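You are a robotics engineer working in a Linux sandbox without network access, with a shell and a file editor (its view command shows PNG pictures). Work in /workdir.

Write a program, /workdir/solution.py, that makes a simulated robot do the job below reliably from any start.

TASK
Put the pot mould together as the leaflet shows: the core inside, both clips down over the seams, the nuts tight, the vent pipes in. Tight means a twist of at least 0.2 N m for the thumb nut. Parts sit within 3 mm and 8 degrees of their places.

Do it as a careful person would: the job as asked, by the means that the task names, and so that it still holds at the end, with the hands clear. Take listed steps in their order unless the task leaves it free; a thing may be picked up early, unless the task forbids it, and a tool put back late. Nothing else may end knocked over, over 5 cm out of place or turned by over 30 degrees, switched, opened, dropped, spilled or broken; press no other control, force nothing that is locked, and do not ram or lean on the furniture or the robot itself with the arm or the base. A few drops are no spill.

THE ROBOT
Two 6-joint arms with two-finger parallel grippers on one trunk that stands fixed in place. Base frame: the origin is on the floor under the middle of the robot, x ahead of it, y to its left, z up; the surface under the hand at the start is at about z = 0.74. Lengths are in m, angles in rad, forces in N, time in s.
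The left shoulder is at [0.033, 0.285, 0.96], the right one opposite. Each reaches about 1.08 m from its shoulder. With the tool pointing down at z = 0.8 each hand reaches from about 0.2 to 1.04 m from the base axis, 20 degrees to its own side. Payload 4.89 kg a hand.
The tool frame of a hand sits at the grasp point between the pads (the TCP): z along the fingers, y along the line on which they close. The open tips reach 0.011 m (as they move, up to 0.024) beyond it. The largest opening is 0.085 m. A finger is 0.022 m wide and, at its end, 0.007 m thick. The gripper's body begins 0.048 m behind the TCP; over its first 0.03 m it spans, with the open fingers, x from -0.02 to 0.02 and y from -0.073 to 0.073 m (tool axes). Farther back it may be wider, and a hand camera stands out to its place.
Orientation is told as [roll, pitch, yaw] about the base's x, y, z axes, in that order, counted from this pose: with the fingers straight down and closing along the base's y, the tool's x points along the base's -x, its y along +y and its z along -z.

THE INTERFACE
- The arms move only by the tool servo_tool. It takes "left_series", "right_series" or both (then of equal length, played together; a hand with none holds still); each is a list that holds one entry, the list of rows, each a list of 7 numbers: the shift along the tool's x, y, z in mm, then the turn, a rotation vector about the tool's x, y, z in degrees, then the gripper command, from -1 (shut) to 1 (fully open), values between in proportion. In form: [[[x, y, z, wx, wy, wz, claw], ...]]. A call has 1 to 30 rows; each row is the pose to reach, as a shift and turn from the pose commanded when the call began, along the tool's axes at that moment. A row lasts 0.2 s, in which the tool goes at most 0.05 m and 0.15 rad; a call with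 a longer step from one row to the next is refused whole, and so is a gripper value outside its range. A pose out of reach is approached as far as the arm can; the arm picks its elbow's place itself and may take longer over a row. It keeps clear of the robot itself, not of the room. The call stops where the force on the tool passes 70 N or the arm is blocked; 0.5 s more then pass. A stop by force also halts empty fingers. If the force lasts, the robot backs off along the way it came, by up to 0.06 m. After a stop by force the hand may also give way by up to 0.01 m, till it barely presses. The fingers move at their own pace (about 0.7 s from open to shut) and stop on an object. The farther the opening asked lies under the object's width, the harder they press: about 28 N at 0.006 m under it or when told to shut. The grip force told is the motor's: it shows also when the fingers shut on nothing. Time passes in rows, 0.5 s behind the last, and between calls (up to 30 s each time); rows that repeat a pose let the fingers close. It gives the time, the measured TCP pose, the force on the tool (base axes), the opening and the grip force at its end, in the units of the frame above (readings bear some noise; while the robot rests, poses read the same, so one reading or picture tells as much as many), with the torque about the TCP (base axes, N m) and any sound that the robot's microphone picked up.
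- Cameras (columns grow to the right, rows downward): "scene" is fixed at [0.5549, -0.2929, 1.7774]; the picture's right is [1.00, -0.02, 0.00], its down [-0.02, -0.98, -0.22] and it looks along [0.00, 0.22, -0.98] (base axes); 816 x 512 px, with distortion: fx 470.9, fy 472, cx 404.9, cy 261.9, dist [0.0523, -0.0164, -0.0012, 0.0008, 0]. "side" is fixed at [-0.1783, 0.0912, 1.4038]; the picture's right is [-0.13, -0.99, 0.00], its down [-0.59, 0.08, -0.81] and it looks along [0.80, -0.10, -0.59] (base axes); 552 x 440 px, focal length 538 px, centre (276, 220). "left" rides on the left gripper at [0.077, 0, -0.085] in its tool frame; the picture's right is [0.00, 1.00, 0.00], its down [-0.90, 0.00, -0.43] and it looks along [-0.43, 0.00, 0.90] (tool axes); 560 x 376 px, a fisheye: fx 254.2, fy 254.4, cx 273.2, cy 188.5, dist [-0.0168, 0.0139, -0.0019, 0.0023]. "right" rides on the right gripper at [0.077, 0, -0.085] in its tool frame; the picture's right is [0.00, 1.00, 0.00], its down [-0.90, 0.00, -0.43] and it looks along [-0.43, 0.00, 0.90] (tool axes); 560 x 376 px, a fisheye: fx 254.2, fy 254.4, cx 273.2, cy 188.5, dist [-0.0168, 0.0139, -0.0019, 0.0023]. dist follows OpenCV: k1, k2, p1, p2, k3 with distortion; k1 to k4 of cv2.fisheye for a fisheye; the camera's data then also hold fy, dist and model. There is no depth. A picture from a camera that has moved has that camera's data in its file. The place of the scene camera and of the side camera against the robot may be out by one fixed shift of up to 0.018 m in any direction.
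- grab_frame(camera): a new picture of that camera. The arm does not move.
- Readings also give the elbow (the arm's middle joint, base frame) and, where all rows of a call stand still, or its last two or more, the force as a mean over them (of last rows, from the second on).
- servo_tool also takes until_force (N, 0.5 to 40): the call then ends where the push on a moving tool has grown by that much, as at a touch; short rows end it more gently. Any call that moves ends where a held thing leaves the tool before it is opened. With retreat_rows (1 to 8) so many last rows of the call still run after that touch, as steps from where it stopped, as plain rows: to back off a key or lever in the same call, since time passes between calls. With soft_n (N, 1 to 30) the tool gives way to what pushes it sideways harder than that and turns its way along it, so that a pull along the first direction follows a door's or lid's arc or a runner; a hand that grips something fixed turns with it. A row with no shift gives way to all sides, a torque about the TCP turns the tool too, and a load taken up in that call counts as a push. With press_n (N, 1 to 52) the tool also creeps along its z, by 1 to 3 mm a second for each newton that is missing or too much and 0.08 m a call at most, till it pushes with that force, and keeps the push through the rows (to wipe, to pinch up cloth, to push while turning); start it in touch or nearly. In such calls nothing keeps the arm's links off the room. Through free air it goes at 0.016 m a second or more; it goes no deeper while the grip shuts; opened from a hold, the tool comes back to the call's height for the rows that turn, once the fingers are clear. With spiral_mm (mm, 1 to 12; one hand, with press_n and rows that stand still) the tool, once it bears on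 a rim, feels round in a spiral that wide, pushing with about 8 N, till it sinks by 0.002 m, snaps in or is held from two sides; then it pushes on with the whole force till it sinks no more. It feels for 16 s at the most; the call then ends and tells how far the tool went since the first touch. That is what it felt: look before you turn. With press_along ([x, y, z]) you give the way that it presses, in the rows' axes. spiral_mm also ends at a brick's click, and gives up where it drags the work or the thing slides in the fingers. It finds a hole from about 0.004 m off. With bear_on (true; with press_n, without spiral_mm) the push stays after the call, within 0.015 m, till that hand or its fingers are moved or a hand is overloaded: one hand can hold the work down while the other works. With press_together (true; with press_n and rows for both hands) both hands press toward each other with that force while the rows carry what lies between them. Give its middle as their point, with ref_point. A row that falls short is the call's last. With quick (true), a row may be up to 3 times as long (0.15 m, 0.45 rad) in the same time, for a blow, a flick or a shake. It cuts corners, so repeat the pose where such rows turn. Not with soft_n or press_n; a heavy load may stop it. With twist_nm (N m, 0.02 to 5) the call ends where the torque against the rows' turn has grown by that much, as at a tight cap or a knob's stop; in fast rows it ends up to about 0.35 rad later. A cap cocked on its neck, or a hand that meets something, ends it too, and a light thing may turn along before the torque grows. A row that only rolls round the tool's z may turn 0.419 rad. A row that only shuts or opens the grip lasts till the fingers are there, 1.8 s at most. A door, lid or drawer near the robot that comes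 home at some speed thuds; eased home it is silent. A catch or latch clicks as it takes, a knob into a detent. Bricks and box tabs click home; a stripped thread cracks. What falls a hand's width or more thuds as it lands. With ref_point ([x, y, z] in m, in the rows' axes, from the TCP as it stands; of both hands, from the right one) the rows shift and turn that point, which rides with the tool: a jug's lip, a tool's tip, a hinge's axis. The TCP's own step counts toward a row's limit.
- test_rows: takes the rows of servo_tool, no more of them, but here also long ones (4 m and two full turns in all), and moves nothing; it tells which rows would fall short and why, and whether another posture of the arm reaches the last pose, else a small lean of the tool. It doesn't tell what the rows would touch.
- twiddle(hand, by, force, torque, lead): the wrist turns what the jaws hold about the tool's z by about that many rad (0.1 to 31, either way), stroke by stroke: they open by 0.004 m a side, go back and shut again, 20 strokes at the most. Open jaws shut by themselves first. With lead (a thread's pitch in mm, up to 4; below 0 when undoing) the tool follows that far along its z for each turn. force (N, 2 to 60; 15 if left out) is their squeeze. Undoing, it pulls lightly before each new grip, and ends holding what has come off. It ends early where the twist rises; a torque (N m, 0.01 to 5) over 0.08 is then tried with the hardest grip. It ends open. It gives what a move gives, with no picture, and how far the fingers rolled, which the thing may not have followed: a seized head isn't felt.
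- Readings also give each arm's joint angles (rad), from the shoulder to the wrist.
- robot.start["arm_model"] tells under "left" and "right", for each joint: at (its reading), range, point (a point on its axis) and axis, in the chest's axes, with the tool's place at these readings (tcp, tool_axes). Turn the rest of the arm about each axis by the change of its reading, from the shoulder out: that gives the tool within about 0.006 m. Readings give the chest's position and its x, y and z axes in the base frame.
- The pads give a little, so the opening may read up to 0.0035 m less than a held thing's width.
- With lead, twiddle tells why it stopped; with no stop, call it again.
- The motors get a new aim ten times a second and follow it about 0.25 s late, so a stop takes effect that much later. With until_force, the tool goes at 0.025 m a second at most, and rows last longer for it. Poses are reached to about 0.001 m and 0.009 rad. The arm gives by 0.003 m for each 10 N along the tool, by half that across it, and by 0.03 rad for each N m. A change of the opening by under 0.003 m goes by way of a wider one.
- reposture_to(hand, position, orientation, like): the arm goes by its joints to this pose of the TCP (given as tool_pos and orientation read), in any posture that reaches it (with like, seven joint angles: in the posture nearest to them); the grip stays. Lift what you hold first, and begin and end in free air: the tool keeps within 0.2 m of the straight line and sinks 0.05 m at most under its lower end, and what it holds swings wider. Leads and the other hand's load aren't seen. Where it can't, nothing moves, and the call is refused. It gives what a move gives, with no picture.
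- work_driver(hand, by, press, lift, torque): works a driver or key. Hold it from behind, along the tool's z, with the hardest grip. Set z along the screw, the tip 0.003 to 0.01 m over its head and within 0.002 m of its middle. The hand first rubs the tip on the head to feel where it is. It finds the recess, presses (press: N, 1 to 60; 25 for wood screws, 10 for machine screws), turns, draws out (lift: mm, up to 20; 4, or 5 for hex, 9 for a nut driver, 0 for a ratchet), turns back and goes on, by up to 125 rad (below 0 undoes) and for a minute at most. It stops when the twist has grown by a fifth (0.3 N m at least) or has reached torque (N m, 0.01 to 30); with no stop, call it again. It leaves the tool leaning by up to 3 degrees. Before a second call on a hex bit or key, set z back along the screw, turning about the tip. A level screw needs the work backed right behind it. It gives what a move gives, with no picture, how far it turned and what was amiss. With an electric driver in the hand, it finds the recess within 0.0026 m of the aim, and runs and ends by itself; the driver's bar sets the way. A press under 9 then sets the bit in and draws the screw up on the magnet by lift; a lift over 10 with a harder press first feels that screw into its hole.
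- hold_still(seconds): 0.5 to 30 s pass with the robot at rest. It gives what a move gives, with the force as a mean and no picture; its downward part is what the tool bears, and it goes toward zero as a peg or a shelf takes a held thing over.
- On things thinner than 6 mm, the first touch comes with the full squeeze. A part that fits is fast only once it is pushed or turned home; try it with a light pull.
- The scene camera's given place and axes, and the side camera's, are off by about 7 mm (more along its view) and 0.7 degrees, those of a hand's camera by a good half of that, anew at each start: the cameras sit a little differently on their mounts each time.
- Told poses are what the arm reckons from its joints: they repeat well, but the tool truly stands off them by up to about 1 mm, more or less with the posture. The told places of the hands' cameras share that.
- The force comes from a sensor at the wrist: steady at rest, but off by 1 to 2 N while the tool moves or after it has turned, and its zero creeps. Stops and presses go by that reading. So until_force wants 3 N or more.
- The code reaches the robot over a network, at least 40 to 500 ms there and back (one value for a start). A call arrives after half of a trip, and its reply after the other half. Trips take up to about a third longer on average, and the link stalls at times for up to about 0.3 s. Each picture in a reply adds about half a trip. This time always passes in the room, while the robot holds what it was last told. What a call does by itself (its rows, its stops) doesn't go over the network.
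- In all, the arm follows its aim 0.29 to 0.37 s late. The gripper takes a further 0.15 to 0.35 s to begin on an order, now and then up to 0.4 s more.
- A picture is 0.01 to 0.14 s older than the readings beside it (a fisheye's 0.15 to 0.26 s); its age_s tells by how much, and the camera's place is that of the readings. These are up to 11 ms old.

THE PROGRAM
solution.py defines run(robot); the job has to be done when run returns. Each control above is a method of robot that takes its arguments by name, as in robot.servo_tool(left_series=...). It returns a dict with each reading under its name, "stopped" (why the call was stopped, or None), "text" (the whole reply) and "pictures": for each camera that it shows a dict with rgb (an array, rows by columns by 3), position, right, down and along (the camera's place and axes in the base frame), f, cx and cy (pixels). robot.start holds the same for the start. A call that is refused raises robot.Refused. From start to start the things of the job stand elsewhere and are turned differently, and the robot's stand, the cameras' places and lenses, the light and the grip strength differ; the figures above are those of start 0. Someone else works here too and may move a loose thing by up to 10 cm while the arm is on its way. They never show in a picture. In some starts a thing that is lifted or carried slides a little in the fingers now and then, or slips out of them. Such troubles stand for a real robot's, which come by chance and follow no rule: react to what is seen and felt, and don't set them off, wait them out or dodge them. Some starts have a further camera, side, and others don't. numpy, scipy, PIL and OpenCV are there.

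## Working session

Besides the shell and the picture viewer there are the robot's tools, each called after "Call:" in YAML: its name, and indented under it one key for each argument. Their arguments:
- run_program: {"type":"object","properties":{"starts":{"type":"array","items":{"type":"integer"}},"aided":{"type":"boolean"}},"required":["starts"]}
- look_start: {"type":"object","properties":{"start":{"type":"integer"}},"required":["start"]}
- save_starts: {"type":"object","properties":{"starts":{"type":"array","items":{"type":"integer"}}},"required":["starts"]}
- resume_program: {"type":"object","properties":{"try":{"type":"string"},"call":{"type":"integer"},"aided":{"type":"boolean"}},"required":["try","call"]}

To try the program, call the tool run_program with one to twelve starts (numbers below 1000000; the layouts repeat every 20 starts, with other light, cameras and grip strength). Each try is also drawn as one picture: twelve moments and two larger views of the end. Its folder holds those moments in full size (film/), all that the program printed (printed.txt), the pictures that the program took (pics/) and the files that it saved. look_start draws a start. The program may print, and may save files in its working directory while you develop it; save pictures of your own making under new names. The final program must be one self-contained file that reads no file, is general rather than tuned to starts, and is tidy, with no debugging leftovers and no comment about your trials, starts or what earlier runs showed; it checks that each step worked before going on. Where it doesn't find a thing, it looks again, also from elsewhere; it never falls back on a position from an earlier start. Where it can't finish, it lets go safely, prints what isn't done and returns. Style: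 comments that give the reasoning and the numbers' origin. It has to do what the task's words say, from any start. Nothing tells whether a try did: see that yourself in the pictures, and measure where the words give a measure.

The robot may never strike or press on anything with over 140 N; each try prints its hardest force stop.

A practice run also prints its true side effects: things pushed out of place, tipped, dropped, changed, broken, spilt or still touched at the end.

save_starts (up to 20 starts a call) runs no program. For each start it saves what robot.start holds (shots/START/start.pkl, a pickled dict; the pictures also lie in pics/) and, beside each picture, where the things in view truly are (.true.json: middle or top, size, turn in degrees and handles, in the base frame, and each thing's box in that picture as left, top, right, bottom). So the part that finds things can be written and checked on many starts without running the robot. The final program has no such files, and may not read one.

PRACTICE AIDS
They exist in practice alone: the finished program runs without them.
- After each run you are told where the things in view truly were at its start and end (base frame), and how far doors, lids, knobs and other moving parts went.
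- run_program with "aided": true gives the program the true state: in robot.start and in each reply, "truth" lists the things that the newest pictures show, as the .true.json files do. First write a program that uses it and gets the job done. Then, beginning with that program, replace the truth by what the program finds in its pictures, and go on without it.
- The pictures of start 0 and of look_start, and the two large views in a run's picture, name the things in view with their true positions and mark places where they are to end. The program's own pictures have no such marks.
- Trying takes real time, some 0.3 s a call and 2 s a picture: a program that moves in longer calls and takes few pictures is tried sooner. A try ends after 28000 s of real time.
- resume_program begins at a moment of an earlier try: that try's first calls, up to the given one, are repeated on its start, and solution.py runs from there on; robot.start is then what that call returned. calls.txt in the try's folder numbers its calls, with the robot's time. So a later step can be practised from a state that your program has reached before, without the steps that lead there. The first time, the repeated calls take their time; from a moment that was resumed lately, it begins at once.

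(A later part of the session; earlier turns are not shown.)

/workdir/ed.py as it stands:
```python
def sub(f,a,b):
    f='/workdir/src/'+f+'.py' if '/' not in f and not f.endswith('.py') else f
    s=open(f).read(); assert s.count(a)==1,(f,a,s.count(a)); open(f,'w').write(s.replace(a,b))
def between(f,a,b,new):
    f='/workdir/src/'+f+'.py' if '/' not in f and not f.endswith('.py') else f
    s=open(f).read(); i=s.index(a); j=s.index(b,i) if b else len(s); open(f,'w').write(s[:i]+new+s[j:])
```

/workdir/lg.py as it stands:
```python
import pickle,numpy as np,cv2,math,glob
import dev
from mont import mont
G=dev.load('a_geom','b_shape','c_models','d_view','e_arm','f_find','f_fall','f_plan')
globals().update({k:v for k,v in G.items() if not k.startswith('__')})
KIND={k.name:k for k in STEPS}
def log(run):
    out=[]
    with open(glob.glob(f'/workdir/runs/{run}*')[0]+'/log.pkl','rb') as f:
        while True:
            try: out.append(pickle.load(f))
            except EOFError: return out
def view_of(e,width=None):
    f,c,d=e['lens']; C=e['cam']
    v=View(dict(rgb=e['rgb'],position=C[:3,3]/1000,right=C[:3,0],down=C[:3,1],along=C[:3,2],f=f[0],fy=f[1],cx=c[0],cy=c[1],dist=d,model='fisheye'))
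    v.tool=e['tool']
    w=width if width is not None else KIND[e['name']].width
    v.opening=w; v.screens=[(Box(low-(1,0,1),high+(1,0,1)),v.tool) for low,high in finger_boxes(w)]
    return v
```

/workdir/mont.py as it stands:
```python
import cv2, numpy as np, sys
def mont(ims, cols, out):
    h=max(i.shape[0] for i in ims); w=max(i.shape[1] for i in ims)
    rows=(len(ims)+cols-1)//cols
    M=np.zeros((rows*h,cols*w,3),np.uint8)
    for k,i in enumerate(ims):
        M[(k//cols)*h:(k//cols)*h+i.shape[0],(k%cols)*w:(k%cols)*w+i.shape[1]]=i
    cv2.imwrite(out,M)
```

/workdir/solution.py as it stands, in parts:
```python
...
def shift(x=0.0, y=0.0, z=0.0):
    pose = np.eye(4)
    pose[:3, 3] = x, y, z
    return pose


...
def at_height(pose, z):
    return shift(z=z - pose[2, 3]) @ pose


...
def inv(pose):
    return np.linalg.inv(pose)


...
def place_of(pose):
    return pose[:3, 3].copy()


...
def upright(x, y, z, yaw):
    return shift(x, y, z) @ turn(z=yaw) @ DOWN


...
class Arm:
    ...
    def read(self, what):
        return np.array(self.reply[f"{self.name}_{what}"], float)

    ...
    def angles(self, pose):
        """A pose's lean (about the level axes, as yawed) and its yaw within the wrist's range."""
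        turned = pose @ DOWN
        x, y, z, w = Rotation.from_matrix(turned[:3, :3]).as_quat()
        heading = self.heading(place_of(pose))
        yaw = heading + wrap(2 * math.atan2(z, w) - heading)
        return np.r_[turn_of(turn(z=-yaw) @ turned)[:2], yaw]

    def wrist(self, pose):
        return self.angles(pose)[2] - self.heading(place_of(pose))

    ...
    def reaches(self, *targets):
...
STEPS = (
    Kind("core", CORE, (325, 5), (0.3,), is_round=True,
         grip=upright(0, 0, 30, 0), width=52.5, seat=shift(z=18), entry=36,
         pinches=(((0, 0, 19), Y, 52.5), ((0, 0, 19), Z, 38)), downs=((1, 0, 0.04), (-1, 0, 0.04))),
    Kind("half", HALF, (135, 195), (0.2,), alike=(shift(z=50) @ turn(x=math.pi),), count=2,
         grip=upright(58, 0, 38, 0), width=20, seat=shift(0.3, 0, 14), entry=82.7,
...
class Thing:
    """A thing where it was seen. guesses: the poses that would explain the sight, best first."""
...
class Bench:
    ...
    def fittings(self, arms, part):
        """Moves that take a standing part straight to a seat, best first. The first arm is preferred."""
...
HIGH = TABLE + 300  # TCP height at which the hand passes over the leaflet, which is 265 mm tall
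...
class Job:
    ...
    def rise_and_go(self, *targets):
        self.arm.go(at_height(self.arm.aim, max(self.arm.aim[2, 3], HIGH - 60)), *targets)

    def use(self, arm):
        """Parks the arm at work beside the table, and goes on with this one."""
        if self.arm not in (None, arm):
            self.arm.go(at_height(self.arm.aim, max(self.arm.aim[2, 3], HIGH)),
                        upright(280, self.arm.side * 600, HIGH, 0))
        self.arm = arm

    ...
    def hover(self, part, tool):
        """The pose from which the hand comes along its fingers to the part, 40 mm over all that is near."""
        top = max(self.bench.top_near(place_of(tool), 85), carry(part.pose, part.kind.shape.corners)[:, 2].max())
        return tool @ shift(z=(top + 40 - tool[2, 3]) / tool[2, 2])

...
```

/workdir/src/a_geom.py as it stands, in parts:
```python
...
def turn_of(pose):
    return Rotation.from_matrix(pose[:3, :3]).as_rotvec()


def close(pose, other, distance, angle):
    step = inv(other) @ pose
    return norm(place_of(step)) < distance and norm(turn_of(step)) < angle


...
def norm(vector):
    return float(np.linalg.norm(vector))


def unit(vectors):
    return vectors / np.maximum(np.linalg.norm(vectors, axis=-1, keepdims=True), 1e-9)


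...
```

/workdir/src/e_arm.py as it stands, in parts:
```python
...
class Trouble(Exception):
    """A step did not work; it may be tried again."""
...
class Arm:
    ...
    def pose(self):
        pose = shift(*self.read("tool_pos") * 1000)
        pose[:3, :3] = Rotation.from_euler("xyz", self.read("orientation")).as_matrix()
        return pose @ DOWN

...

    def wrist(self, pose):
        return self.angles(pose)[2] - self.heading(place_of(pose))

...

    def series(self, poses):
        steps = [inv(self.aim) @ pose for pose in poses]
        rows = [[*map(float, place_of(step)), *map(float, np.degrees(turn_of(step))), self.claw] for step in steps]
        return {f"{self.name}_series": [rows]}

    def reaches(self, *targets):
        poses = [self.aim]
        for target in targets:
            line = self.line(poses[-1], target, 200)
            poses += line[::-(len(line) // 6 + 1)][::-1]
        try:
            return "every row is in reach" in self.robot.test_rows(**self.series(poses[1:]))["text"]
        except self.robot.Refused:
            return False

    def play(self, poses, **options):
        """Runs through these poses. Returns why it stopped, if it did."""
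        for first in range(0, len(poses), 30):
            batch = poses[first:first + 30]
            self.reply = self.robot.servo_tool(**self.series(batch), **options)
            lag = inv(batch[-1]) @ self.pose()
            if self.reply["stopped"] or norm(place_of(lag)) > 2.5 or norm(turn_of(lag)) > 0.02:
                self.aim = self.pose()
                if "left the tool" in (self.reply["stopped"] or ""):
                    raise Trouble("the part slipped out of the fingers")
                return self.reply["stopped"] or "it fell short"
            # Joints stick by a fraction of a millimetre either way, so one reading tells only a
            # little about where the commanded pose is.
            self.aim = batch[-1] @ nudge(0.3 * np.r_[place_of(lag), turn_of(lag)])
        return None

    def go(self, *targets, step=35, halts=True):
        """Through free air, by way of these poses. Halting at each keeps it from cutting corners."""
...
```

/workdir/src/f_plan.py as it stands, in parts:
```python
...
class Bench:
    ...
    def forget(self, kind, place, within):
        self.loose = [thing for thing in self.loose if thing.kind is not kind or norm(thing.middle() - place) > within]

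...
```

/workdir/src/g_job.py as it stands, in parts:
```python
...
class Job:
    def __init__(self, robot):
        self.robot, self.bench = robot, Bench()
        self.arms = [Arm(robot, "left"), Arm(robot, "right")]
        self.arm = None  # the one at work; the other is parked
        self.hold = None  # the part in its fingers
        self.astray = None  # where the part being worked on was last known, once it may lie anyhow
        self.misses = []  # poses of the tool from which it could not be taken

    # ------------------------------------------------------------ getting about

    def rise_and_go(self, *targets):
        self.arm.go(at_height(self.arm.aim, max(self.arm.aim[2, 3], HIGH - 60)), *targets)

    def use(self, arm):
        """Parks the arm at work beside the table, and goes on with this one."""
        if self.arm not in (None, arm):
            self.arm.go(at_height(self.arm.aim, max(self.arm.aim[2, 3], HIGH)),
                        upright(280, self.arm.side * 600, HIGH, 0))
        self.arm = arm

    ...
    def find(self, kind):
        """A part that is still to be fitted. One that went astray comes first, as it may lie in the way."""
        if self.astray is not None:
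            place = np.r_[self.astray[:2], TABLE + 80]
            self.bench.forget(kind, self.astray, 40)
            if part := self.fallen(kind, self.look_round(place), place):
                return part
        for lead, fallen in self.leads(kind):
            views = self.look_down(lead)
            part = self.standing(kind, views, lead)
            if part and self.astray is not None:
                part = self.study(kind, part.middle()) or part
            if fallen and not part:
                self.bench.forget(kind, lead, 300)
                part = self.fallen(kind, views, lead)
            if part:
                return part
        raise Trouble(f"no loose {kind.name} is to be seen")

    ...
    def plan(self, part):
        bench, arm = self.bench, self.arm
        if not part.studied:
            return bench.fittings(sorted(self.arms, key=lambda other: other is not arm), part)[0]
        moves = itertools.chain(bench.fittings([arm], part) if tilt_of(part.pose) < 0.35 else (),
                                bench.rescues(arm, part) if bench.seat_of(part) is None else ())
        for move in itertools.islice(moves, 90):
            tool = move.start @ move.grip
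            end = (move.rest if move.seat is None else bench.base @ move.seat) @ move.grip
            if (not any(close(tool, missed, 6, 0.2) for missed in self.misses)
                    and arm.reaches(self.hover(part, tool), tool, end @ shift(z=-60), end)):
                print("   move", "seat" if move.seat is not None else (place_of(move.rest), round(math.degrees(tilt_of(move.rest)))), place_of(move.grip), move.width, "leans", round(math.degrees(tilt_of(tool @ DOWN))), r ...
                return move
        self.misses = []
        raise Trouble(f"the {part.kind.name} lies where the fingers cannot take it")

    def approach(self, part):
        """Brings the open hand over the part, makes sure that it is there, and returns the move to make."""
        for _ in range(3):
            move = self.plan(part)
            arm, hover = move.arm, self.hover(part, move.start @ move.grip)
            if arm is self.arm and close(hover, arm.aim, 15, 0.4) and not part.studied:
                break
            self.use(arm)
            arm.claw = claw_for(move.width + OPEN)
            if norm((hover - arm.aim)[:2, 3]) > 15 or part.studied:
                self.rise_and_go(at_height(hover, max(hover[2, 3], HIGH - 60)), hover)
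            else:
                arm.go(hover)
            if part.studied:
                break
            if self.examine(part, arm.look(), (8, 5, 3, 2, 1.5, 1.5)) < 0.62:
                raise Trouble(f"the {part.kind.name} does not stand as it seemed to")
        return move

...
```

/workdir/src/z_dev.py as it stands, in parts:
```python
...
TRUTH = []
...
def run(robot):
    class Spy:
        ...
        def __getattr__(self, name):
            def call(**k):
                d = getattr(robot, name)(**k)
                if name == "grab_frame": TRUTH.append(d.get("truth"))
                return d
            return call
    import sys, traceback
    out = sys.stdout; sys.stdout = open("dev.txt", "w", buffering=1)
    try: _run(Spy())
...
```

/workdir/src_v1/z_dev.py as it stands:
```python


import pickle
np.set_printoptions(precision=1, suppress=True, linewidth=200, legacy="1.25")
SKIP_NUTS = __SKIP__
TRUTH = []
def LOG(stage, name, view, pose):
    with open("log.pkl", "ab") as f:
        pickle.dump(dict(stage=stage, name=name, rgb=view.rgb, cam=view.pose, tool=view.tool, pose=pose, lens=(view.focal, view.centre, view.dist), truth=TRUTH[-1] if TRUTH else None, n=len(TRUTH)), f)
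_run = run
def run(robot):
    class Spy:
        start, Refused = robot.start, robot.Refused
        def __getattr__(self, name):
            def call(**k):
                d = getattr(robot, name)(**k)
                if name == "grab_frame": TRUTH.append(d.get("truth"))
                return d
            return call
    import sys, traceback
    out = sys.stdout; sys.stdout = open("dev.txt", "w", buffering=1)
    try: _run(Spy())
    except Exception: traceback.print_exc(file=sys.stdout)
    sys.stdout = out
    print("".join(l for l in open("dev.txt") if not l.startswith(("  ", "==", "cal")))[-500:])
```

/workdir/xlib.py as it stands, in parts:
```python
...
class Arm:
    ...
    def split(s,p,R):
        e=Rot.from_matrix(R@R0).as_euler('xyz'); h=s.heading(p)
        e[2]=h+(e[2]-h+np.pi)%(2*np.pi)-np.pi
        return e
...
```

View /workdir/runs/011_start52/film.png

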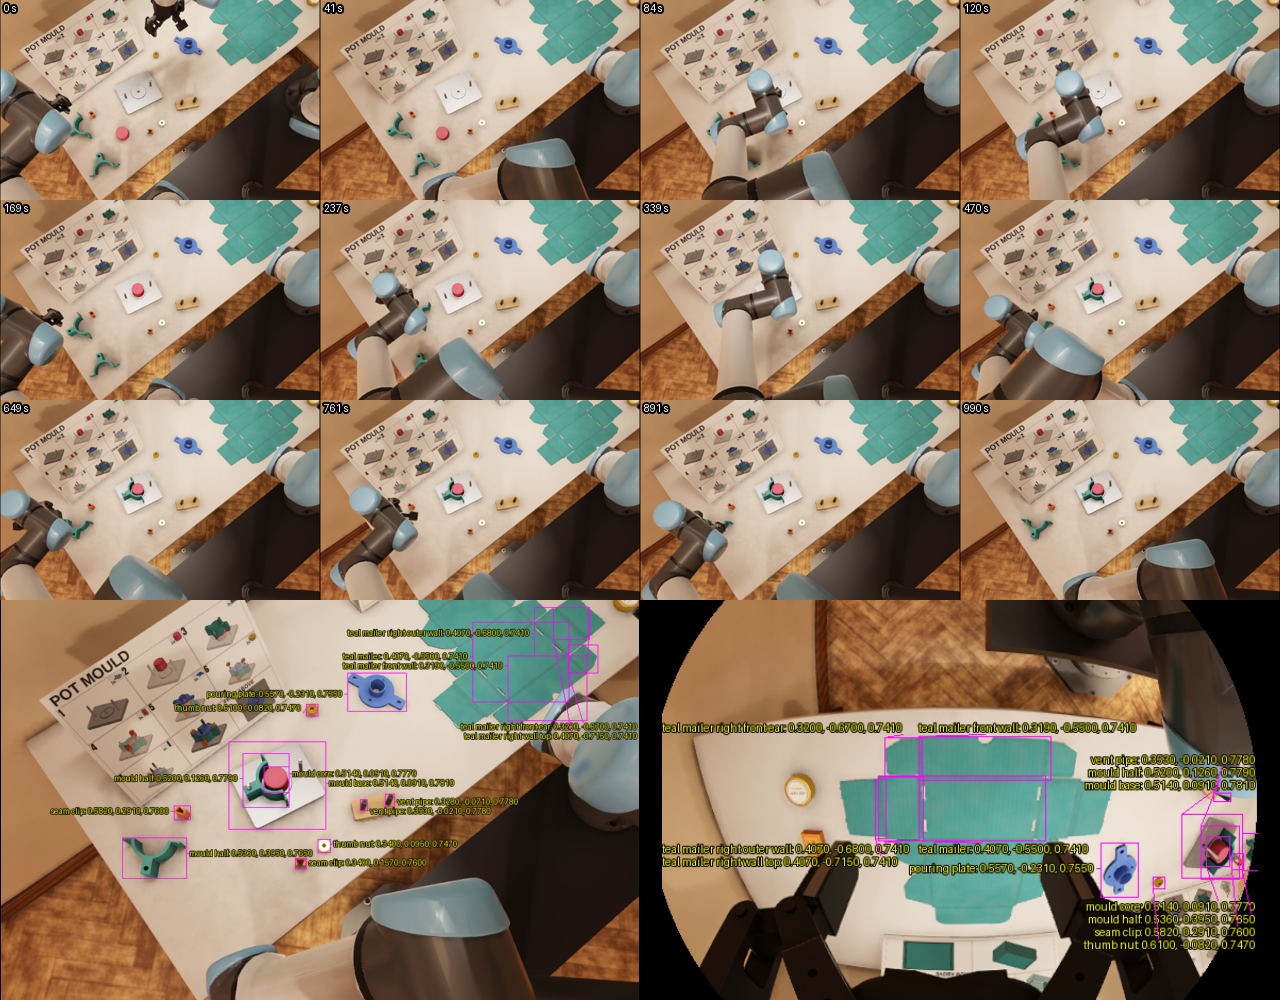

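```bash
cd /workdir && grep -A12 "half t 344" runs/011_start52/dev.txt | cut -c1-200; grep -A8 "half t 417" runs/011_start52/dev.txt | grep plan;  grep -A8 "half t 277" runs/011_start52/dev.txt | grep plan; head -3 runs/011_start52/calls.txt | cut -c1-300; awk '$2>=385 && $2<=392' runs/011_start52/calls.txt | cut -c1-260 | head; echo; awk '$2>=1630 && $2<=1656' runs/011_start54/calls.txt | cut -c1-330 | head -12; echo;  awk '$2>=1360 && $2<=1372' runs/011_start53/calls.txt | cut -c1-330; echo; awk '$2>=1008 && $2<=1024' runs/011_start54/calls.txt | cut -c1-330
```

```text
== half t 344
   base [0.4 0.2] 0.88 1317
   peak [435.2 188.9 772.2] 0.64
   peak [416.8 271.6 763. ] 0.5
   peak [499.5 244.  763. ] 0.23
   peak [683.2 143.  781.3] 0.23
   base [0.3 0.3] 0.83 909
   lies [(6.38, 0.94, 180), (6.14, 0.94, 0), (6.14, 0.94, 0)] [425.4 223.5 764.6]
   plan [4.7, 5.4]
   move (array([560.6, 367.6, 740. ]), 0) [ 28.8 -24.2  50. ] 7.5 leans 0 0
   held [  0.8 -37.2  49.6] 0.85 w 8.4
== half t 417
   peak [531.2 389.3 772.2] 1.12
   plan [6.9, 8.1]
   plan [5.9]
1 2.8 s servo_tool
2 7.1 s servo_tool
3 7.2 s grab_frame
179 386.9 s test_rows
180 387.0 s test_rows

706 1631.2 s servo_tool
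707 1633.0 s servo_tool
708 1634.8 s servo_tool
709 1636.0 s servo_tool
710 1636.1 s grab_frame
711 1638.9 s servo_tool
712 1640.1 s servo_tool
713 1641.2 s servo_tool
714 1642.2 s servo_tool
715 1643.2 s servo_tool
716 1644.1 s servo_tool
717 1645.1 s servo_tool

590 1360.1 s servo_tool
591 1361.7 s servo_tool
592 1363.6 s servo_tool
593 1370.5 s servo_tool
594 1371.9 s servo_tool

437 1011.0 s servo_tool
438 1011.1 s grab_frame
439 1015.5 s test_rows
440 1021.7 s servo_tool
```

```bash
cd /workdir && ls runs/011_start54; python3 - <<'E'
from lg import *
np.set_printoptions(precision=3,suppress=True,linewidth=200)
import base64
L=log('011_start54'); e=[e for e in L if e['stage']=='after' and e['name']=='pipe'][0]; T54=e['tool']; print(T54)
L=log('011_start52'); r=[e for e in L if e['stage']=='round']; 
sh=[i for i,e in enumerate(L) if e['stage']=='shut' and e['name']=='half']; print(sh)
i=sh[3]; P=L[i]['tool']@L[i]['pose']; B=L[i-1]['pose']; T52=L[i-1]['tool']; print(P,B,T52,sep='\n')
a=[e for e in L if e['stage']=='after' and e['name']=='half'][0]; H=inv(B)@a['pose']
L=log('011_start53'); i=[i for i,e in enumerate(L) if e['stage']=='shut' and e['name']=='nut']; T53=L[i[1]+1]['tool']; print(L[i[1]]['tool'])
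s=open('solution.py').read()+f'''
def run(robot):
    T54,P,B,T52,H=map(np.array,{[x.tolist() for x in (T54,P,B,T52,H)]})
    class R:
        start, Refused = robot.start, robot.Refused
        def __getattr__(s,n):
            def call(**k):
                try: d=getattr(robot,n)(**k)
                except robot.Refused as e: print("REFUSED",e); raise
                t=[l for l in d["text"].split("\\n") if not l.startswith(("left_","right_","chest","time","left joints","right joints","stops so"))]
                if n=="test_rows" or t: print(n,t,[d.get(a+"_joint angles") for a in ("left","right")])
                return d
            return call
    j=Job(R()); L,Rr=j.arms
    for a in j.arms: j.use(a)
    j.use(L); j.rise_and_go(at_height(T52,950))
    b=j.bench; b.base=B; b.fitted=[(STEPS[0],STEPS[0].seat),(STEPS[1],H)]
    part=Thing(STEPS[1],[P]); part.studied=True
    for m in b.fittings([L],part):
        tool=m.start@m.grip; end=B@m.seat@m.grip
        print("wrist",L.wrist(L.aim),L.wrist(tool),L.wrist(end)); print(L.reaches(j.hover(part,tool),tool,end@shift(z=-60),end))
    j.use(Rr)
    try:
        print("54",Rr.wrist(T54)); j.rise_and_go(at_height(T54,980)); j.rise_and_go(upright(385,-178,HIGH,0))
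    except Trouble as t: print(t, place_of(Rr.aim), Rr.angles(Rr.aim))
    try:
        print("53"); j.rise_and_go(upright(315,188,900,0.8)); j.use(None)
    except Trouble as t: print(t, place_of(Rr.aim), Rr.angles(Rr.aim))
'''
open('solution.py','w').write(s)
E
```

```text
calls.txt
dev.txt
film
film.png
log.pkl
pics
printed.txt
solution.py
[[ -0.667  -0.284  -0.689 599.489]
 [ -0.199   0.959  -0.203  29.079]
 [  0.718   0.002  -0.696 886.756]
 [  0.      0.      0.      1.   ]]
[13, 22, 33, 42, 51, 60, 69, 78, 87, 96, 105, 114, 123]
[[ -0.383  -0.924   0.    439.247]
 [  0.924  -0.383  -0.    191.759]
 [  0.     -0.      1.    740.   ]
 [  0.      0.      0.      1.   ]]
[[  0.178  -0.984   0.    514.445]
 [  0.984   0.178   0.     89.693]
 [  0.      0.      1.    740.   ]
 [  0.      0.      0.      1.   ]]
[[  0.766   0.643   0.003 465.071]
 [  0.643  -0.766  -0.003 213.198]
 [  0.      0.005  -1.    891.971]
 [  0.      0.      0.      1.   ]]
[[ -0.913  -0.409   0.006 289.666]
 [ -0.409   0.913  -0.003 -14.314]
 [ -0.004  -0.005  -1.    769.678]
 [  0.      0.      0.      1.   ]]
```

Call:
run_program:
  starts: [52]
  aided: true

```text
start 52: the program ran to its end; ended at 34 s after 11 calls; force stops 0; side effects: none; picture: runs/012_start52/film.png
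truly, at the start (base frame, m): mould base middle [0.514, 0.091, 0.781], turned 80.0 degrees; mould core middle [0.405, 0.253, 0.759], turned 70.0 degrees; mould half middle [0.359, 0.384, 0.765], turned -15.0 degrees; seam clip middle [0.549, 0.307, 0.76], turned 0.0 degrees; mould half middle [0.534, 0.391, 0.765], turned 81.0 degrees; seam clip middle [0.34, 0.157, 0.76], turned -131.0 degrees; pouring plate middle [0.557, -0.231, 0.755], turned 20.0 degrees; vent pipe middle [0.353, -0.021, 0.778], turned 63.0 degrees; vent pipe middle [0.328, -0.071, 0.778], turned 63.0 degrees; thumb nut middle [0.61, -0.082, 0.747], turned 173.0 degrees; thumb nut middle [0.34, 0.095, 0.747], turned 140.0 degrees; pipe rack middle [0.34, -0.046, 0.75], turned -117.0 degrees; leaflet middle [0.76, 0.151, 0.873], turned -88.0 degrees; teal mailer left inner wall middle [0.407, -0.351, 0.741], turned to 0.0 degrees (shut 90.0, open 0.0)
truly, at the end (base frame, m): mould base middle [0.514, 0.091, 0.781], turned 80.0 degrees; mould core middle [0.405, 0.253, 0.759], turned 70.0 degrees; mould half middle [0.359, 0.384, 0.765], turned -15.0 degrees; seam clip middle [0.549, 0.307, 0.76], turned 0.0 degrees; mould half middle [0.534, 0.391, 0.765], turned 81.0 degrees; seam clip middle [0.34, 0.157, 0.76], turned -131.0 degrees; pouring plate middle [0.557, -0.231, 0.755], turned 20.0 degrees; vent pipe middle [0.353, -0.021, 0.778], turned 63.0 degrees; vent pipe middle [0.328, -0.071, 0.778], turned 63.0 degrees; thumb nut middle [0.61, -0.082, 0.747], turned 173.0 degrees; thumb nut middle [0.34, 0.095, 0.747], turned 140.0 degrees; teal mailer front wall middle [0.319, -0.55, 0.741], turned to 0.0 degrees (shut 90.0, open 0.0); teal mailer right front ear middle [0.32, -0.67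, 0.741], turned to -0.0 degrees (shut 90.0, open 0.0); teal mailer middle [0.407, -0.55, 0.741], turned -90.0 degrees; teal mailer right outer wall middle [0.407, -0.68, 0.741], turned to -0.0 degrees (shut 90.0, open 0.0); teal mailer right wall top middle [0.407, -0.715, 0.741], turned to 0.0 degrees (shut 90.0, open 0.0)
truly, parts that move: teal mailer left inner wall turns from 90 (shut) to 0 (open) degrees: 0 at the start, 0 to 0 on the way, 0 at the end; teal mailer front wall turns from 90 (shut) to 0 (open) degrees: 0 at the start, 0 to 0 on the way, 0 at the end; teal mailer right front ear turns from 90 (shut) to 0 (open) degrees: -0 at the start, -0 to -0 on the way, -0 at the end; teal mailer right outer wall turns from 90 (shut) to 0 (open) degrees: -0 at the start, -0 to -0 on the way, -0 at the end; teal mailer right wall top turns from 90 (shut) to 0 (open) degrees: 0 at the start, 0 to 0 on the way, 0 at the end
   plan [4.7, 5.4]
wrist -2.2673083513812484 -1.063997670398832 1.8822008667095993
test_rows ['left hand would fall short: row 10, 11, 12 (row 10: joint 6 at its end (1 is at the shoulder); short by 0.016 m and 1.955 rad; another posture of the arm reaches the last pose)'] [None, None]
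False
wrist -2.2673083513812484 2.077594983190961 -1.2593917868801938
test_rows ['left hand would fall short: row 5, 6, 7, 8, 9, 10 (row 5: joint 6 at its end (1 is at the shoulder); short by 0.01 m and 1.937 rad; another posture of the arm reaches the last pose)'] [None, None]
False
54 -0.21452447752515047
servo_tool ['right hand out of reach, approached as far as the arm can: row 21 (row 21: joint 3 at its end (1 is at the shoulder); short by 0.008 m and 0.017 rad)'] [[-1.176, -0.599, 0.0, 2.243, 1.642, 1.573, -1.175], [0.454, 1.236, 0.0, 0.021, 0.471, 1.45, 0.115]]
servo_tool ['right hand out of reach, approached as far as the arm can: row 1 (row 1: joint 3 at its end (1 is at the shoulder); short by 0.007 m and 0.017 rad)'] [[-1.175, -0.599, 0.0, 2.243, 1.642, 1.573, -1.175], [0.454, 1.237, 0.0, 0.019, 0.471, 1.449, 0.115]]
servo_tool ['right hand out of reach, approached as far as the arm can: row 1 (row 1: joint 3 at its end (1 is at the shoulder); short by 0.007 m and 0.017 rad)'] [[-1.175, -0.599, 0.0, 2.243, 1.642, 1.573, -1.175], [0.454, 1.232, 0.0, 0.033, 0.48, 1.447, 0.117]]
the right hand did not arrive: it fell short [594.9  23.8 979. ] [0.  0.8 0.3]
53
```

```bash
cd /workdir && python3 - <<'E'
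from ed import *
between('e_arm','    def series(self, poses):','    def reaches','''    def series(self, poses):
        """The poses as rows. Past half a turn a rotation vector grows on, where it would flip."""
        rows, last = [], np.zeros(3)
        for step in inv(self.aim) @ np.array(poses):
            last = min((turn_of(step), turn_of(step) - math.tau * unit(turn_of(step))), key=lambda v: norm(v - last))
            rows.append([*map(float, place_of(step)), *map(float, np.degrees(last)), self.claw])
        return {f"{self.name}_series": [rows]}

''')
sub('e_arm','line[::-(len(line) // 6 + 1)][::-1]','line[::-(len(line) // 4 + 1)][::-1]')
sub('e_arm','''        for first in range(0, len(poses), 30):
            batch = poses[first:first + 30]
''','''        while poses:
            count = next((k for k, pose in enumerate(poses[:30]) if not close(pose, self.aim, math.inf, 3)), 30)
            batch, poses = poses[:count], poses[count:]
''')
sub('e_arm','''    def wrist(self, pose):''','''    def level(self, pose, height):
        """The hand pointing straight down over this pose, at this height at least."""
        return upright(*pose[:2, 3], max(pose[2, 3], height), self.angles(pose)[2])

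    def wrist(self, pose):''')
g='g_job'
sub(g,'self.arm.go(at_height(self.arm.aim, max(self.arm.aim[2, 3], HIGH - 60)), *targets)','self.arm.go(self.arm.level(self.arm.aim, HIGH - 60), *targets)')
sub(g,'''            self.arm.go(at_height(self.arm.aim, max(self.arm.aim[2, 3], HIGH)),
                        upright(280, self.arm.side * 600, HIGH, 0))''','''            self.arm.go(self.arm.level(self.arm.aim, HIGH), upright(280, self.arm.side * 600, HIGH, 0))''')
sub(g,'self.rise_and_go(at_height(hover, max(hover[2, 3], HIGH - 60)), hover)','self.rise_and_go(arm.level(hover, HIGH - 60), hover)')
sub(g,'''            if (not any(close(tool, missed, 6, 0.2) for missed in self.misses)
                    and arm.reaches(self.hover(part, tool), tool, end @ shift(z=-60), end)):
''','''            hover = self.hover(part, tool)
            way = arm.level(hover, HIGH - 60), hover, tool, shift(z=60) @ tool, shift(z=60) @ end, end, end @ shift(z=-60)
            if not any(close(tool, missed, 6, 0.2) for missed in self.misses) and arm.reaches(*way):
''')
sub(g,'self.bench.forget(kind, self.astray, 40)','self.bench.forget(kind, self.astray, 25)')
sub(g,'''        self.misses = []
        raise Trouble(f"the {part.kind.name} lies where''','''        self.misses = []
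        bench.loose.append(part)
        raise Trouble(f"the {part.kind.name} lies where''')
sub('z_dev','''                if name == "grab_frame": TRUTH.append(d.get("truth"))
''','''                if name == "grab_frame": TRUTH.append(d.get("truth"))
                elif name == "test_rows" and "every row" not in d["text"]: print("   rows", d["text"][17:110])
                elif name == "servo_tool" and "short by" in d["text"]: print("   short", [l[:160] for l in d["text"].split("\\n") if "short by" in l])
''')
E
cat > tr.py <<'E'
import sys,re
from lg import *
NAME={'mould core':'core','mould half':'half','seam clip':'clip','pouring plate':'plate','thumb nut':'nut','vent pipe':'pipe'}
for run in sys.argv[1:]:
    L=log(run); seen=[]
    for e in L:
        for t in e['truth'] or []:
            if t['name'] in NAME and 'tilt' in t: seen.append((NAME[t['name']],np.array(t['centre'])*1000,t['tilt']))
    for l in open(glob.glob(f'/workdir/runs/{run}*')[0]+'/dev.txt'):
        if l.startswith('=='): k=l.split()[1]; tm=l.split()[-1]
        if l.startswith('   lies'):
            m=re.findall(r'\(([^)]*)\)',l); p=np.array(l.split('[')[-1].strip()[:-1].split(),float)
            d,t=min((round(float(np.linalg.norm(c-p)),1),t) for n,c,t in seen if n==k)
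            print(k,tm,m[0].split(', ')[1:],'true',t,'d',d,end=' | ')
    print()
E
python3 tr.py 011_start53 011_start54 | tr -d "'"
```

```text
core 97 [0.87, 0] true 0 d 0.8 | half 216 [0.81, 94] true 94 d 0.5 | half 302 [0.91, 180] true 180 d 1.2 | half 425 [0.85, 180] true 0 d 0.8 | clip 547 [0.71, 89] true 90 d 1.3 | clip 624 [0.06, 128] true 0 d 53.3 | clip 624 [0.56, 90] true 90 d 1.2 | clip 723 [0.81, 0] true 0 d 0.8 | clip 839 [0.86, 90] true 90 d 0.8 | clip 915 [0.81, 1] true 0 d 0.5 | plate 1027 [0.85, 0] true 0 d 0.8 | nut 1153 [0.81, 179] true 180 d 2.0 | nut 1206 [0.88, 0] true 0 d 2.7 | nut 1271 [0.84, 0] true 0 d 2.6 | nut 1370 [0.91, 1] true 0 d 166.7 | nut 1489 [0.81, 180] true 180 d 1.3 | nut 1572 [0.86, 89] true 90 d 1.4 | nut 1646 [0.84, 1] true 0 d 1.6 | pipe 1764 [0.91, 0] true 0 d 1.9 | pipe 1879 [0.39, 20] true 0 d 59.7 | pipe 1879 [0.88, 89] true 90 d 2.0 | 
core 91 [0.82, 23] true 23 d 0.5 | core 162 [0.89, 0] true 0 d 1.1 | half 271 [0.92, 180] true 0 d 0.9 | half 385 [0.89, 169] true 11 d 1.0 | half 459 [0.89, 180] true 0 d 0.9 | clip 574 [0.83, 180] true 0 d 0.9 | clip 682 [0.85, 0] true 0 d 1.2 | plate 789 [0.82, 22] true 22 d 1.3 | plate 862 [0.86, 0] true 0 d 1.2 | nut 972 [0.79, 180] true 180 d 1.0 | nut 1022 [0.78, 179] true 180 d 0.9 | nut 1093 [0.82, 90] true 90 d 1.1 | nut 1176 [0.81, 89] true 90 d 0.9 | nut 1245 [0.85, 1] true 0 d 0.8 | nut 1348 [0.9, 1] true 0 d 0.9 | nut 1447 [0.88, 1] true 0 d 1.4 | pipe 1553 [0.87, 90] true 90 d 1.3 | pipe 1686 [0.95, 0] true 0 d 1.8 | 
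```

```bash
cd /workdir && ls && wc -l src/*.py && cat build.py && ls runs | tail -20
```

```text
__pycache__
build.py
cal2.pkl
data.py
dev.py
dimfit.py
ed.py
lg.py
m1.py
m2.py
mock.py
mock2.py
mont.py
pics
pv.py
runs
shots
show_starts.py
sm.py
solution.py
src
src_v1
start0
t_find.py
t_plan.py
tl.py
tr.py
v
x1.pkl
xlib.py
   97 src/a_geom.py
  138 src/b_shape.py
   33 src/c_models.py
    7 src/c_models0.py
  151 src/d_view.py
  193 src/e_arm.py
  123 src/f_fall.py
  246 src/f_find.py
  199 src/f_plan.py
  494 src/g_job.py
   89 src/x_exp.py
   17 src/x_survey.py
   47 src/z_dev.py
 1834 total
import sys,re
mode=sys.argv[1] if len(sys.argv)>1 else 'final'
s=''.join(open(f'/workdir/src/{n}.py').read() for n in ('a_geom','b_shape','c_models','d_view','e_arm','f_find','f_fall','f_plan','g_job'))
if mode=='final': s=''.join(l for l in s.splitlines(True) if not l.rstrip().endswith('#dev'))
else: s+=open('/workdir/src/z_dev.py').read().replace('__SKIP__',str(mode=='skip')).replace('__DROP__',sys.argv[2] if len(sys.argv)>2 else '0')
open('/workdir/solution.py','w').write(s); compile(s,'s','exec'); print(mode,len(s.splitlines()),'lines')
007_start42
007_start45
007_start48
008_start40
008_start42
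008_start45
008_start48
009_start41
009_start43
009_start44
009_start46
009_start47
009_start49
009_start50
009_start51
010_start51
011_start52
011_start53
011_start54
012_start52
```

```bash
cd /workdir && cat src/a_geom.py src/b_shape.py src/c_models.py
```

```text
import contextlib
import itertools
import math

import cv2
import numpy as np
from scipy import ndimage
from scipy.optimize import least_squares
from scipy.spatial.distance import cdist
from scipy.spatial.transform import Rotation

# ---------------------------------------------------------------- poses (4 x 4, mm)

TABLE = 740.0  # height of the table top, from the task
X, Y, Z = np.eye(3)


def shift(x=0.0, y=0.0, z=0.0):
    pose = np.eye(4)
    pose[:3, 3] = x, y, z
    return pose


def turn(x=0.0, y=0.0, z=0.0):
    """The pose turned by this rotation vector."""
    pose = np.eye(4)
    pose[:3, :3] = Rotation.from_rotvec([x, y, z]).as_matrix()
    return pose


def nudge(six):
    """Three shifts and a rotation vector as one pose."""
    return shift(*six[:3]) @ turn(*six[3:])


def at_height(pose, z):
    return shift(z=z - pose[2, 3]) @ pose


def aligning(vector, target):
    """The least turn that brings one direction onto another."""
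    axis = np.cross(vector, target)
    angle = math.atan2(norm(axis), np.dot(vector, target))
    return turn(*angle * unit(axis if norm(axis) > 1e-6 else np.cross(vector, (0.6, 0.8, 0))))


def about(point, motion):
    """The motion, made about this point and not about the origin."""
    return shift(*point) @ motion @ shift(*np.negative(point))


def inv(pose):
    return np.linalg.inv(pose)


def carry(pose, points):
    return np.asarray(points, float) @ pose[:3, :3].T + pose[:3, 3]


def place_of(pose):
    return pose[:3, 3].copy()


def yaw_of(pose):
    return math.atan2(pose[1, 0], pose[0, 0])


def tilt_of(pose):
    return math.acos(np.clip(pose[2, 2], -1, 1))


def turn_of(pose):
    return Rotation.from_matrix(pose[:3, :3]).as_rotvec()


def close(pose, other, distance, angle):
    step = inv(other) @ pose
    return norm(place_of(step)) < distance and norm(turn_of(step)) < angle


def wrap(angle):
    return (angle + math.pi) % math.tau - math.pi


def norm(vector):
    return float(np.linalg.norm(vector))


def unit(vectors):
    return vectors / np.maximum(np.linalg.norm(vectors, axis=-1, keepdims=True), 1e-9)


def ranked(pairs):
    """Pairs of a cost and an option, the cheapest first."""
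    return sorted(pairs, key=lambda pair: pair[0])


# ---------------------------------------------------------------- shapes


def arc(radius, start=0.0, end=math.tau, at=(0.0, 0.0)):
    angles = np.linspace(start, end, max(4, int(abs(end - start) * 7)))
    return np.c_[np.cos(angles), np.sin(angles)] * radius + at


def ring(radius, at=(0.0, 0.0)):
    return arc(radius, at=at)[:-1]


def bore(radius, at=(0.0, 0.0)):
    """A hole: its outline runs clockwise, so that its wall faces inward."""
    return ring(radius, at)[::-1]


def is_solid(outline):
    return cv2.contourArea(np.float32(outline[:, :2]), True) > 0


def slab(half_x, half_y, corner):
    signs = ((1, 1), (-1, 1), (-1, -1), (1, -1))
    return np.vstack([arc(corner, k * math.pi / 2, (k + 1) * math.pi / 2,
                          (sx * (half_x - corner), sy * (half_y - corner)))
                      for k, (sx, sy) in enumerate(signs)])


def along(a, b, spacing):
    """Evenly spread points on the line from a to b."""
    count = max(1, round(norm(b - a) / spacing))
    return a + np.outer((np.arange(count) + 0.5) / count, b - a)


def prism(outline, low, high):
    return (low, outline), (high, outline)


class Shape:
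    """A solid made of walls, each a stack of (height, outline) from the bottom up.

    It tells which of its edges a camera sees, and what it hides.
    """

    CELL = 0.5  # mm, of the maps of its lower and upper surface

    def __init__(self, *walls, spacing=1.5):
        stacks = [np.array([np.c_[outline, np.full(len(outline), z)] for z, outline in wall]) for wall in walls]
        self.walls = [stack[k:k + 2] for stack in stacks for k in range(len(stack) - 1)]
        self.solids = [wall for wall in self.walls if is_solid(wall[0])]
        self.corners = np.vstack([rim for stack in stacks for rim in stack])
        self.low, self.high = self.corners.min(0), self.corners.max(0)
        self.middle = (self.low + self.high) / 2
        self.radius = np.linalg.norm(self.corners - self.middle, axis=1).max()
        self.edges = np.vstack([self._sample_edges(stack, spacing) for stack in stacks])
        self._map_surfaces()
        self._sample_skin()

    @staticmethod
    def _sample_edges(stack, spacing):
        """Points on a wall's edges, each with its direction and the normals of its two faces."""
        rows = []
        faces = unit(np.cross(np.roll(stack, -1, 1)[:-1] - stack[:-1], np.diff(stack, axis=0)))
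        cap = np.broadcast_to((0, 0, 1), faces[0].shape)
        for rim, below, above in zip(stack, (-cap, *faces), (*faces, cap)):
            closed = np.vstack([rim, rim[:1]])
            run = np.r_[0, np.cumsum(np.linalg.norm(np.diff(closed, axis=0), axis=1))]
            for s in np.arange(spacing / 2, run[-1], spacing):
                k = np.searchsorted(run, s) - 1
                way = unit(closed[k + 1] - closed[k])
                rows.append(np.r_[closed[k] + way * (s - run[k]), way, below[k], above[k]])
        for lower, upper, face in zip(stack, stack[1:], faces):
            for k, (a, b) in enumerate(zip(lower, upper)):
                rows += [np.r_[p, unit(b - a), face[k], face[k - 1]] for p in along(a, b, spacing)]
        return np.array(rows)

    def _map_surfaces(self):
        size = np.ceil((self.high - self.low)[:2] / self.CELL).astype(int) + 3
        self.under, self.over = np.full(size, np.inf), np.full(size, -np.inf)
        for lower, upper in self.walls:
            for f in np.linspace(0, 1, 9):
                rim = lower + f * (upper - lower)
                cells = np.zeros(size, np.uint8)
                outline = ((rim[:, :2] - self.low[:2]) / self.CELL + 1)[:, ::-1]
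                cv2.fillPoly(cells, [np.round(outline * 16).astype(np.int32)], 1, shift=4)
                if is_solid(lower):
                    inside = cv2.erode(cells, np.ones((3, 3), np.uint8)) > 0
                    self.under[inside] = np.minimum(self.under[inside], rim[0, 2])
                    self.over[inside] = np.maximum(self.over[inside], rim[0, 2])
                elif lower[0, 2] > 0:
                    self.over[cells > 0] = np.minimum(self.over[cells > 0], lower[0, 2])
                else:
                    self.under[cells > 0] = np.maximum(self.under[cells > 0], upper[0, 2])
        self.volume = np.maximum(self.over - self.under, 0).sum() * self.CELL ** 2

    def _sample_skin(self):
        """Points spread over its whole surface."""
        step = self.grain = max(1.5, self.radius / 16)
        grid = np.stack(np.meshgrid(*(np.arange(a + 0.7, b, step) for a, b in zip(self.low, self.high))), -1)
        grid = grid.reshape(-1, 3)[self.holds(grid.reshape(-1, 3))]
        buried = np.all([self.holds(grid + way * step) for way in (*np.eye(3), *-np.eye(3))], 0)
        self.skin = grid[~buried]
        cells = np.argwhere(self.over > self.under)
        cells = cells[(cells % round(step / self.CELL) == 0).all(1)]
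        self.outside = np.vstack([self.skin, self.edges[::3, :3]] + [
            np.c_[(cells - 1) * self.CELL + self.low[:2], level[tuple(cells.T)]] for level in (self.under, self.over)])

    def holds(self, points):
        """Which of these points lie inside."""
        cell = np.rint((points[..., :2] - self.low[:2]) / self.CELL + 1).astype(int)
        i = np.clip(cell[..., 0], 0, self.over.shape[0] - 1)
        j = np.clip(cell[..., 1], 0, self.over.shape[1] - 1)
        return (points[..., 2] > self.under[i, j] + 0.2) & (points[..., 2] < self.over[i, j] - 0.2)

    def hides(self, points, eye):
        """Which of these points it hides from the eye (both in its own frame)."""
        rays = unit(eye - points)
        with np.errstate(divide="ignore", invalid="ignore"):
            ends = np.stack([(self.low - points) / rays, (self.high - points) / rays])
        near = np.maximum(np.nanmax(ends.min(0), axis=1), 0.5)
        far = np.minimum(np.nanmin(ends.max(0), axis=1), np.linalg.norm(eye - points, axis=1))
        hidden = near < far
        if hidden.any():
            depth = np.linspace(near[hidden], far[hidden], 80).T[..., None]
            hidden[hidden] = self.holds(points[hidden, None] + depth * rays[hidden, None]).any(1)
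        return hidden

    def seen_edges(self, eye):
        """Points on creases and outlines that the eye sees, with their directions."""
        rays = eye - self.edges[:, :3]
        first = (rays * self.edges[:, 6:9]).sum(1) > 0
        second = (rays * self.edges[:, 9:12]).sum(1) > 0
        crease = (self.edges[:, 6:9] * self.edges[:, 9:12]).sum(1) < 0.85
        edges = self.edges[(first != second) | (first & crease)]
        edges = edges[~self.hides(edges[:, :3], eye)]
        return edges[:, :3], edges[:, 3:6]



def half_outline():
    side = np.vstack([[[72, 10]], arc(41, math.asin(10 / 41), math.acos(2.9 / 41)),
                      [[2.9, 49], [5.8, 59], [0, 59]]])
    return np.vstack([side, arc(34.3, math.pi / 2, -math.pi / 2), side[::-1] * (1, -1)])


def clip_outline(lead_in):
    jaw = np.array([[7.1 + lead_in, 3.3 + lead_in], [3.9 + lead_in, -7.4], [11, -7.4], [11, 7.4]])
    return np.vstack([jaw, jaw[::-1] * (-1, 1)])


def plate_outline():
    reach = math.asin(13 / 41.8)
    side = np.vstack([arc(6, 0, math.pi / 2, (67, 7)), arc(41.8, reach, math.pi - reach),
                      arc(6, math.pi / 2, math.pi, (-67, 7))])
    return np.vstack([side, -side])


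# Sizes in mm, measured by fitting these shapes to close-ups. Each part's origin is on its
# underside: the halves' on the pot's axis, the others' in their middle.
STUDS = ((60, 0), (-60, 0))
VENTS = ((0, 30), (0, -30))
BASE = Shape(prism(slab(85, 72, 8), 0, 14), prism(ring(33.9), 14, 18), ((18, ring(4.7)), (36, ring(4.3))),
             *((*prism(ring(3.9, at), 14, 80.7), (82.7, ring(3, at))) for at in STUDS), spacing=2)
CORE = Shape(((0, ring(27.1)), (35.2, ring(25.6)), (38, ring(23.9))), prism(bore(6.5), 0, 20))
HALF = Shape(prism(half_outline(), 0, 50), prism(bore(4.75, STUDS[0]), 0, 50))
CLIP = Shape(((0, clip_outline(1.5)), *prism(clip_outline(0), 3, 37), (40, clip_outline(1.5))), spacing=1)
PLATE = Shape(prism(plate_outline(), 0, 8), prism(ring(19), 8, 30), prism(bore(16.4), 20, 30),
              *(prism(bore(4.7, at), 0, 8) for at in STUDS), *(prism(bore(3.4, at), 0, 8) for at in VENTS))
NUT = Shape(prism(ring(9), 0, 5.4), prism(ring(13), 5.4, 15), prism(bore(4.3), 0, 15), spacing=1)
PIPE = Shape(((0, ring(2.2)), (8, ring(3))), prism(ring(5.8), 8, 53), spacing=1)
RACK = Shape(prism(slab(50, 22, 6), 0, 20))
```

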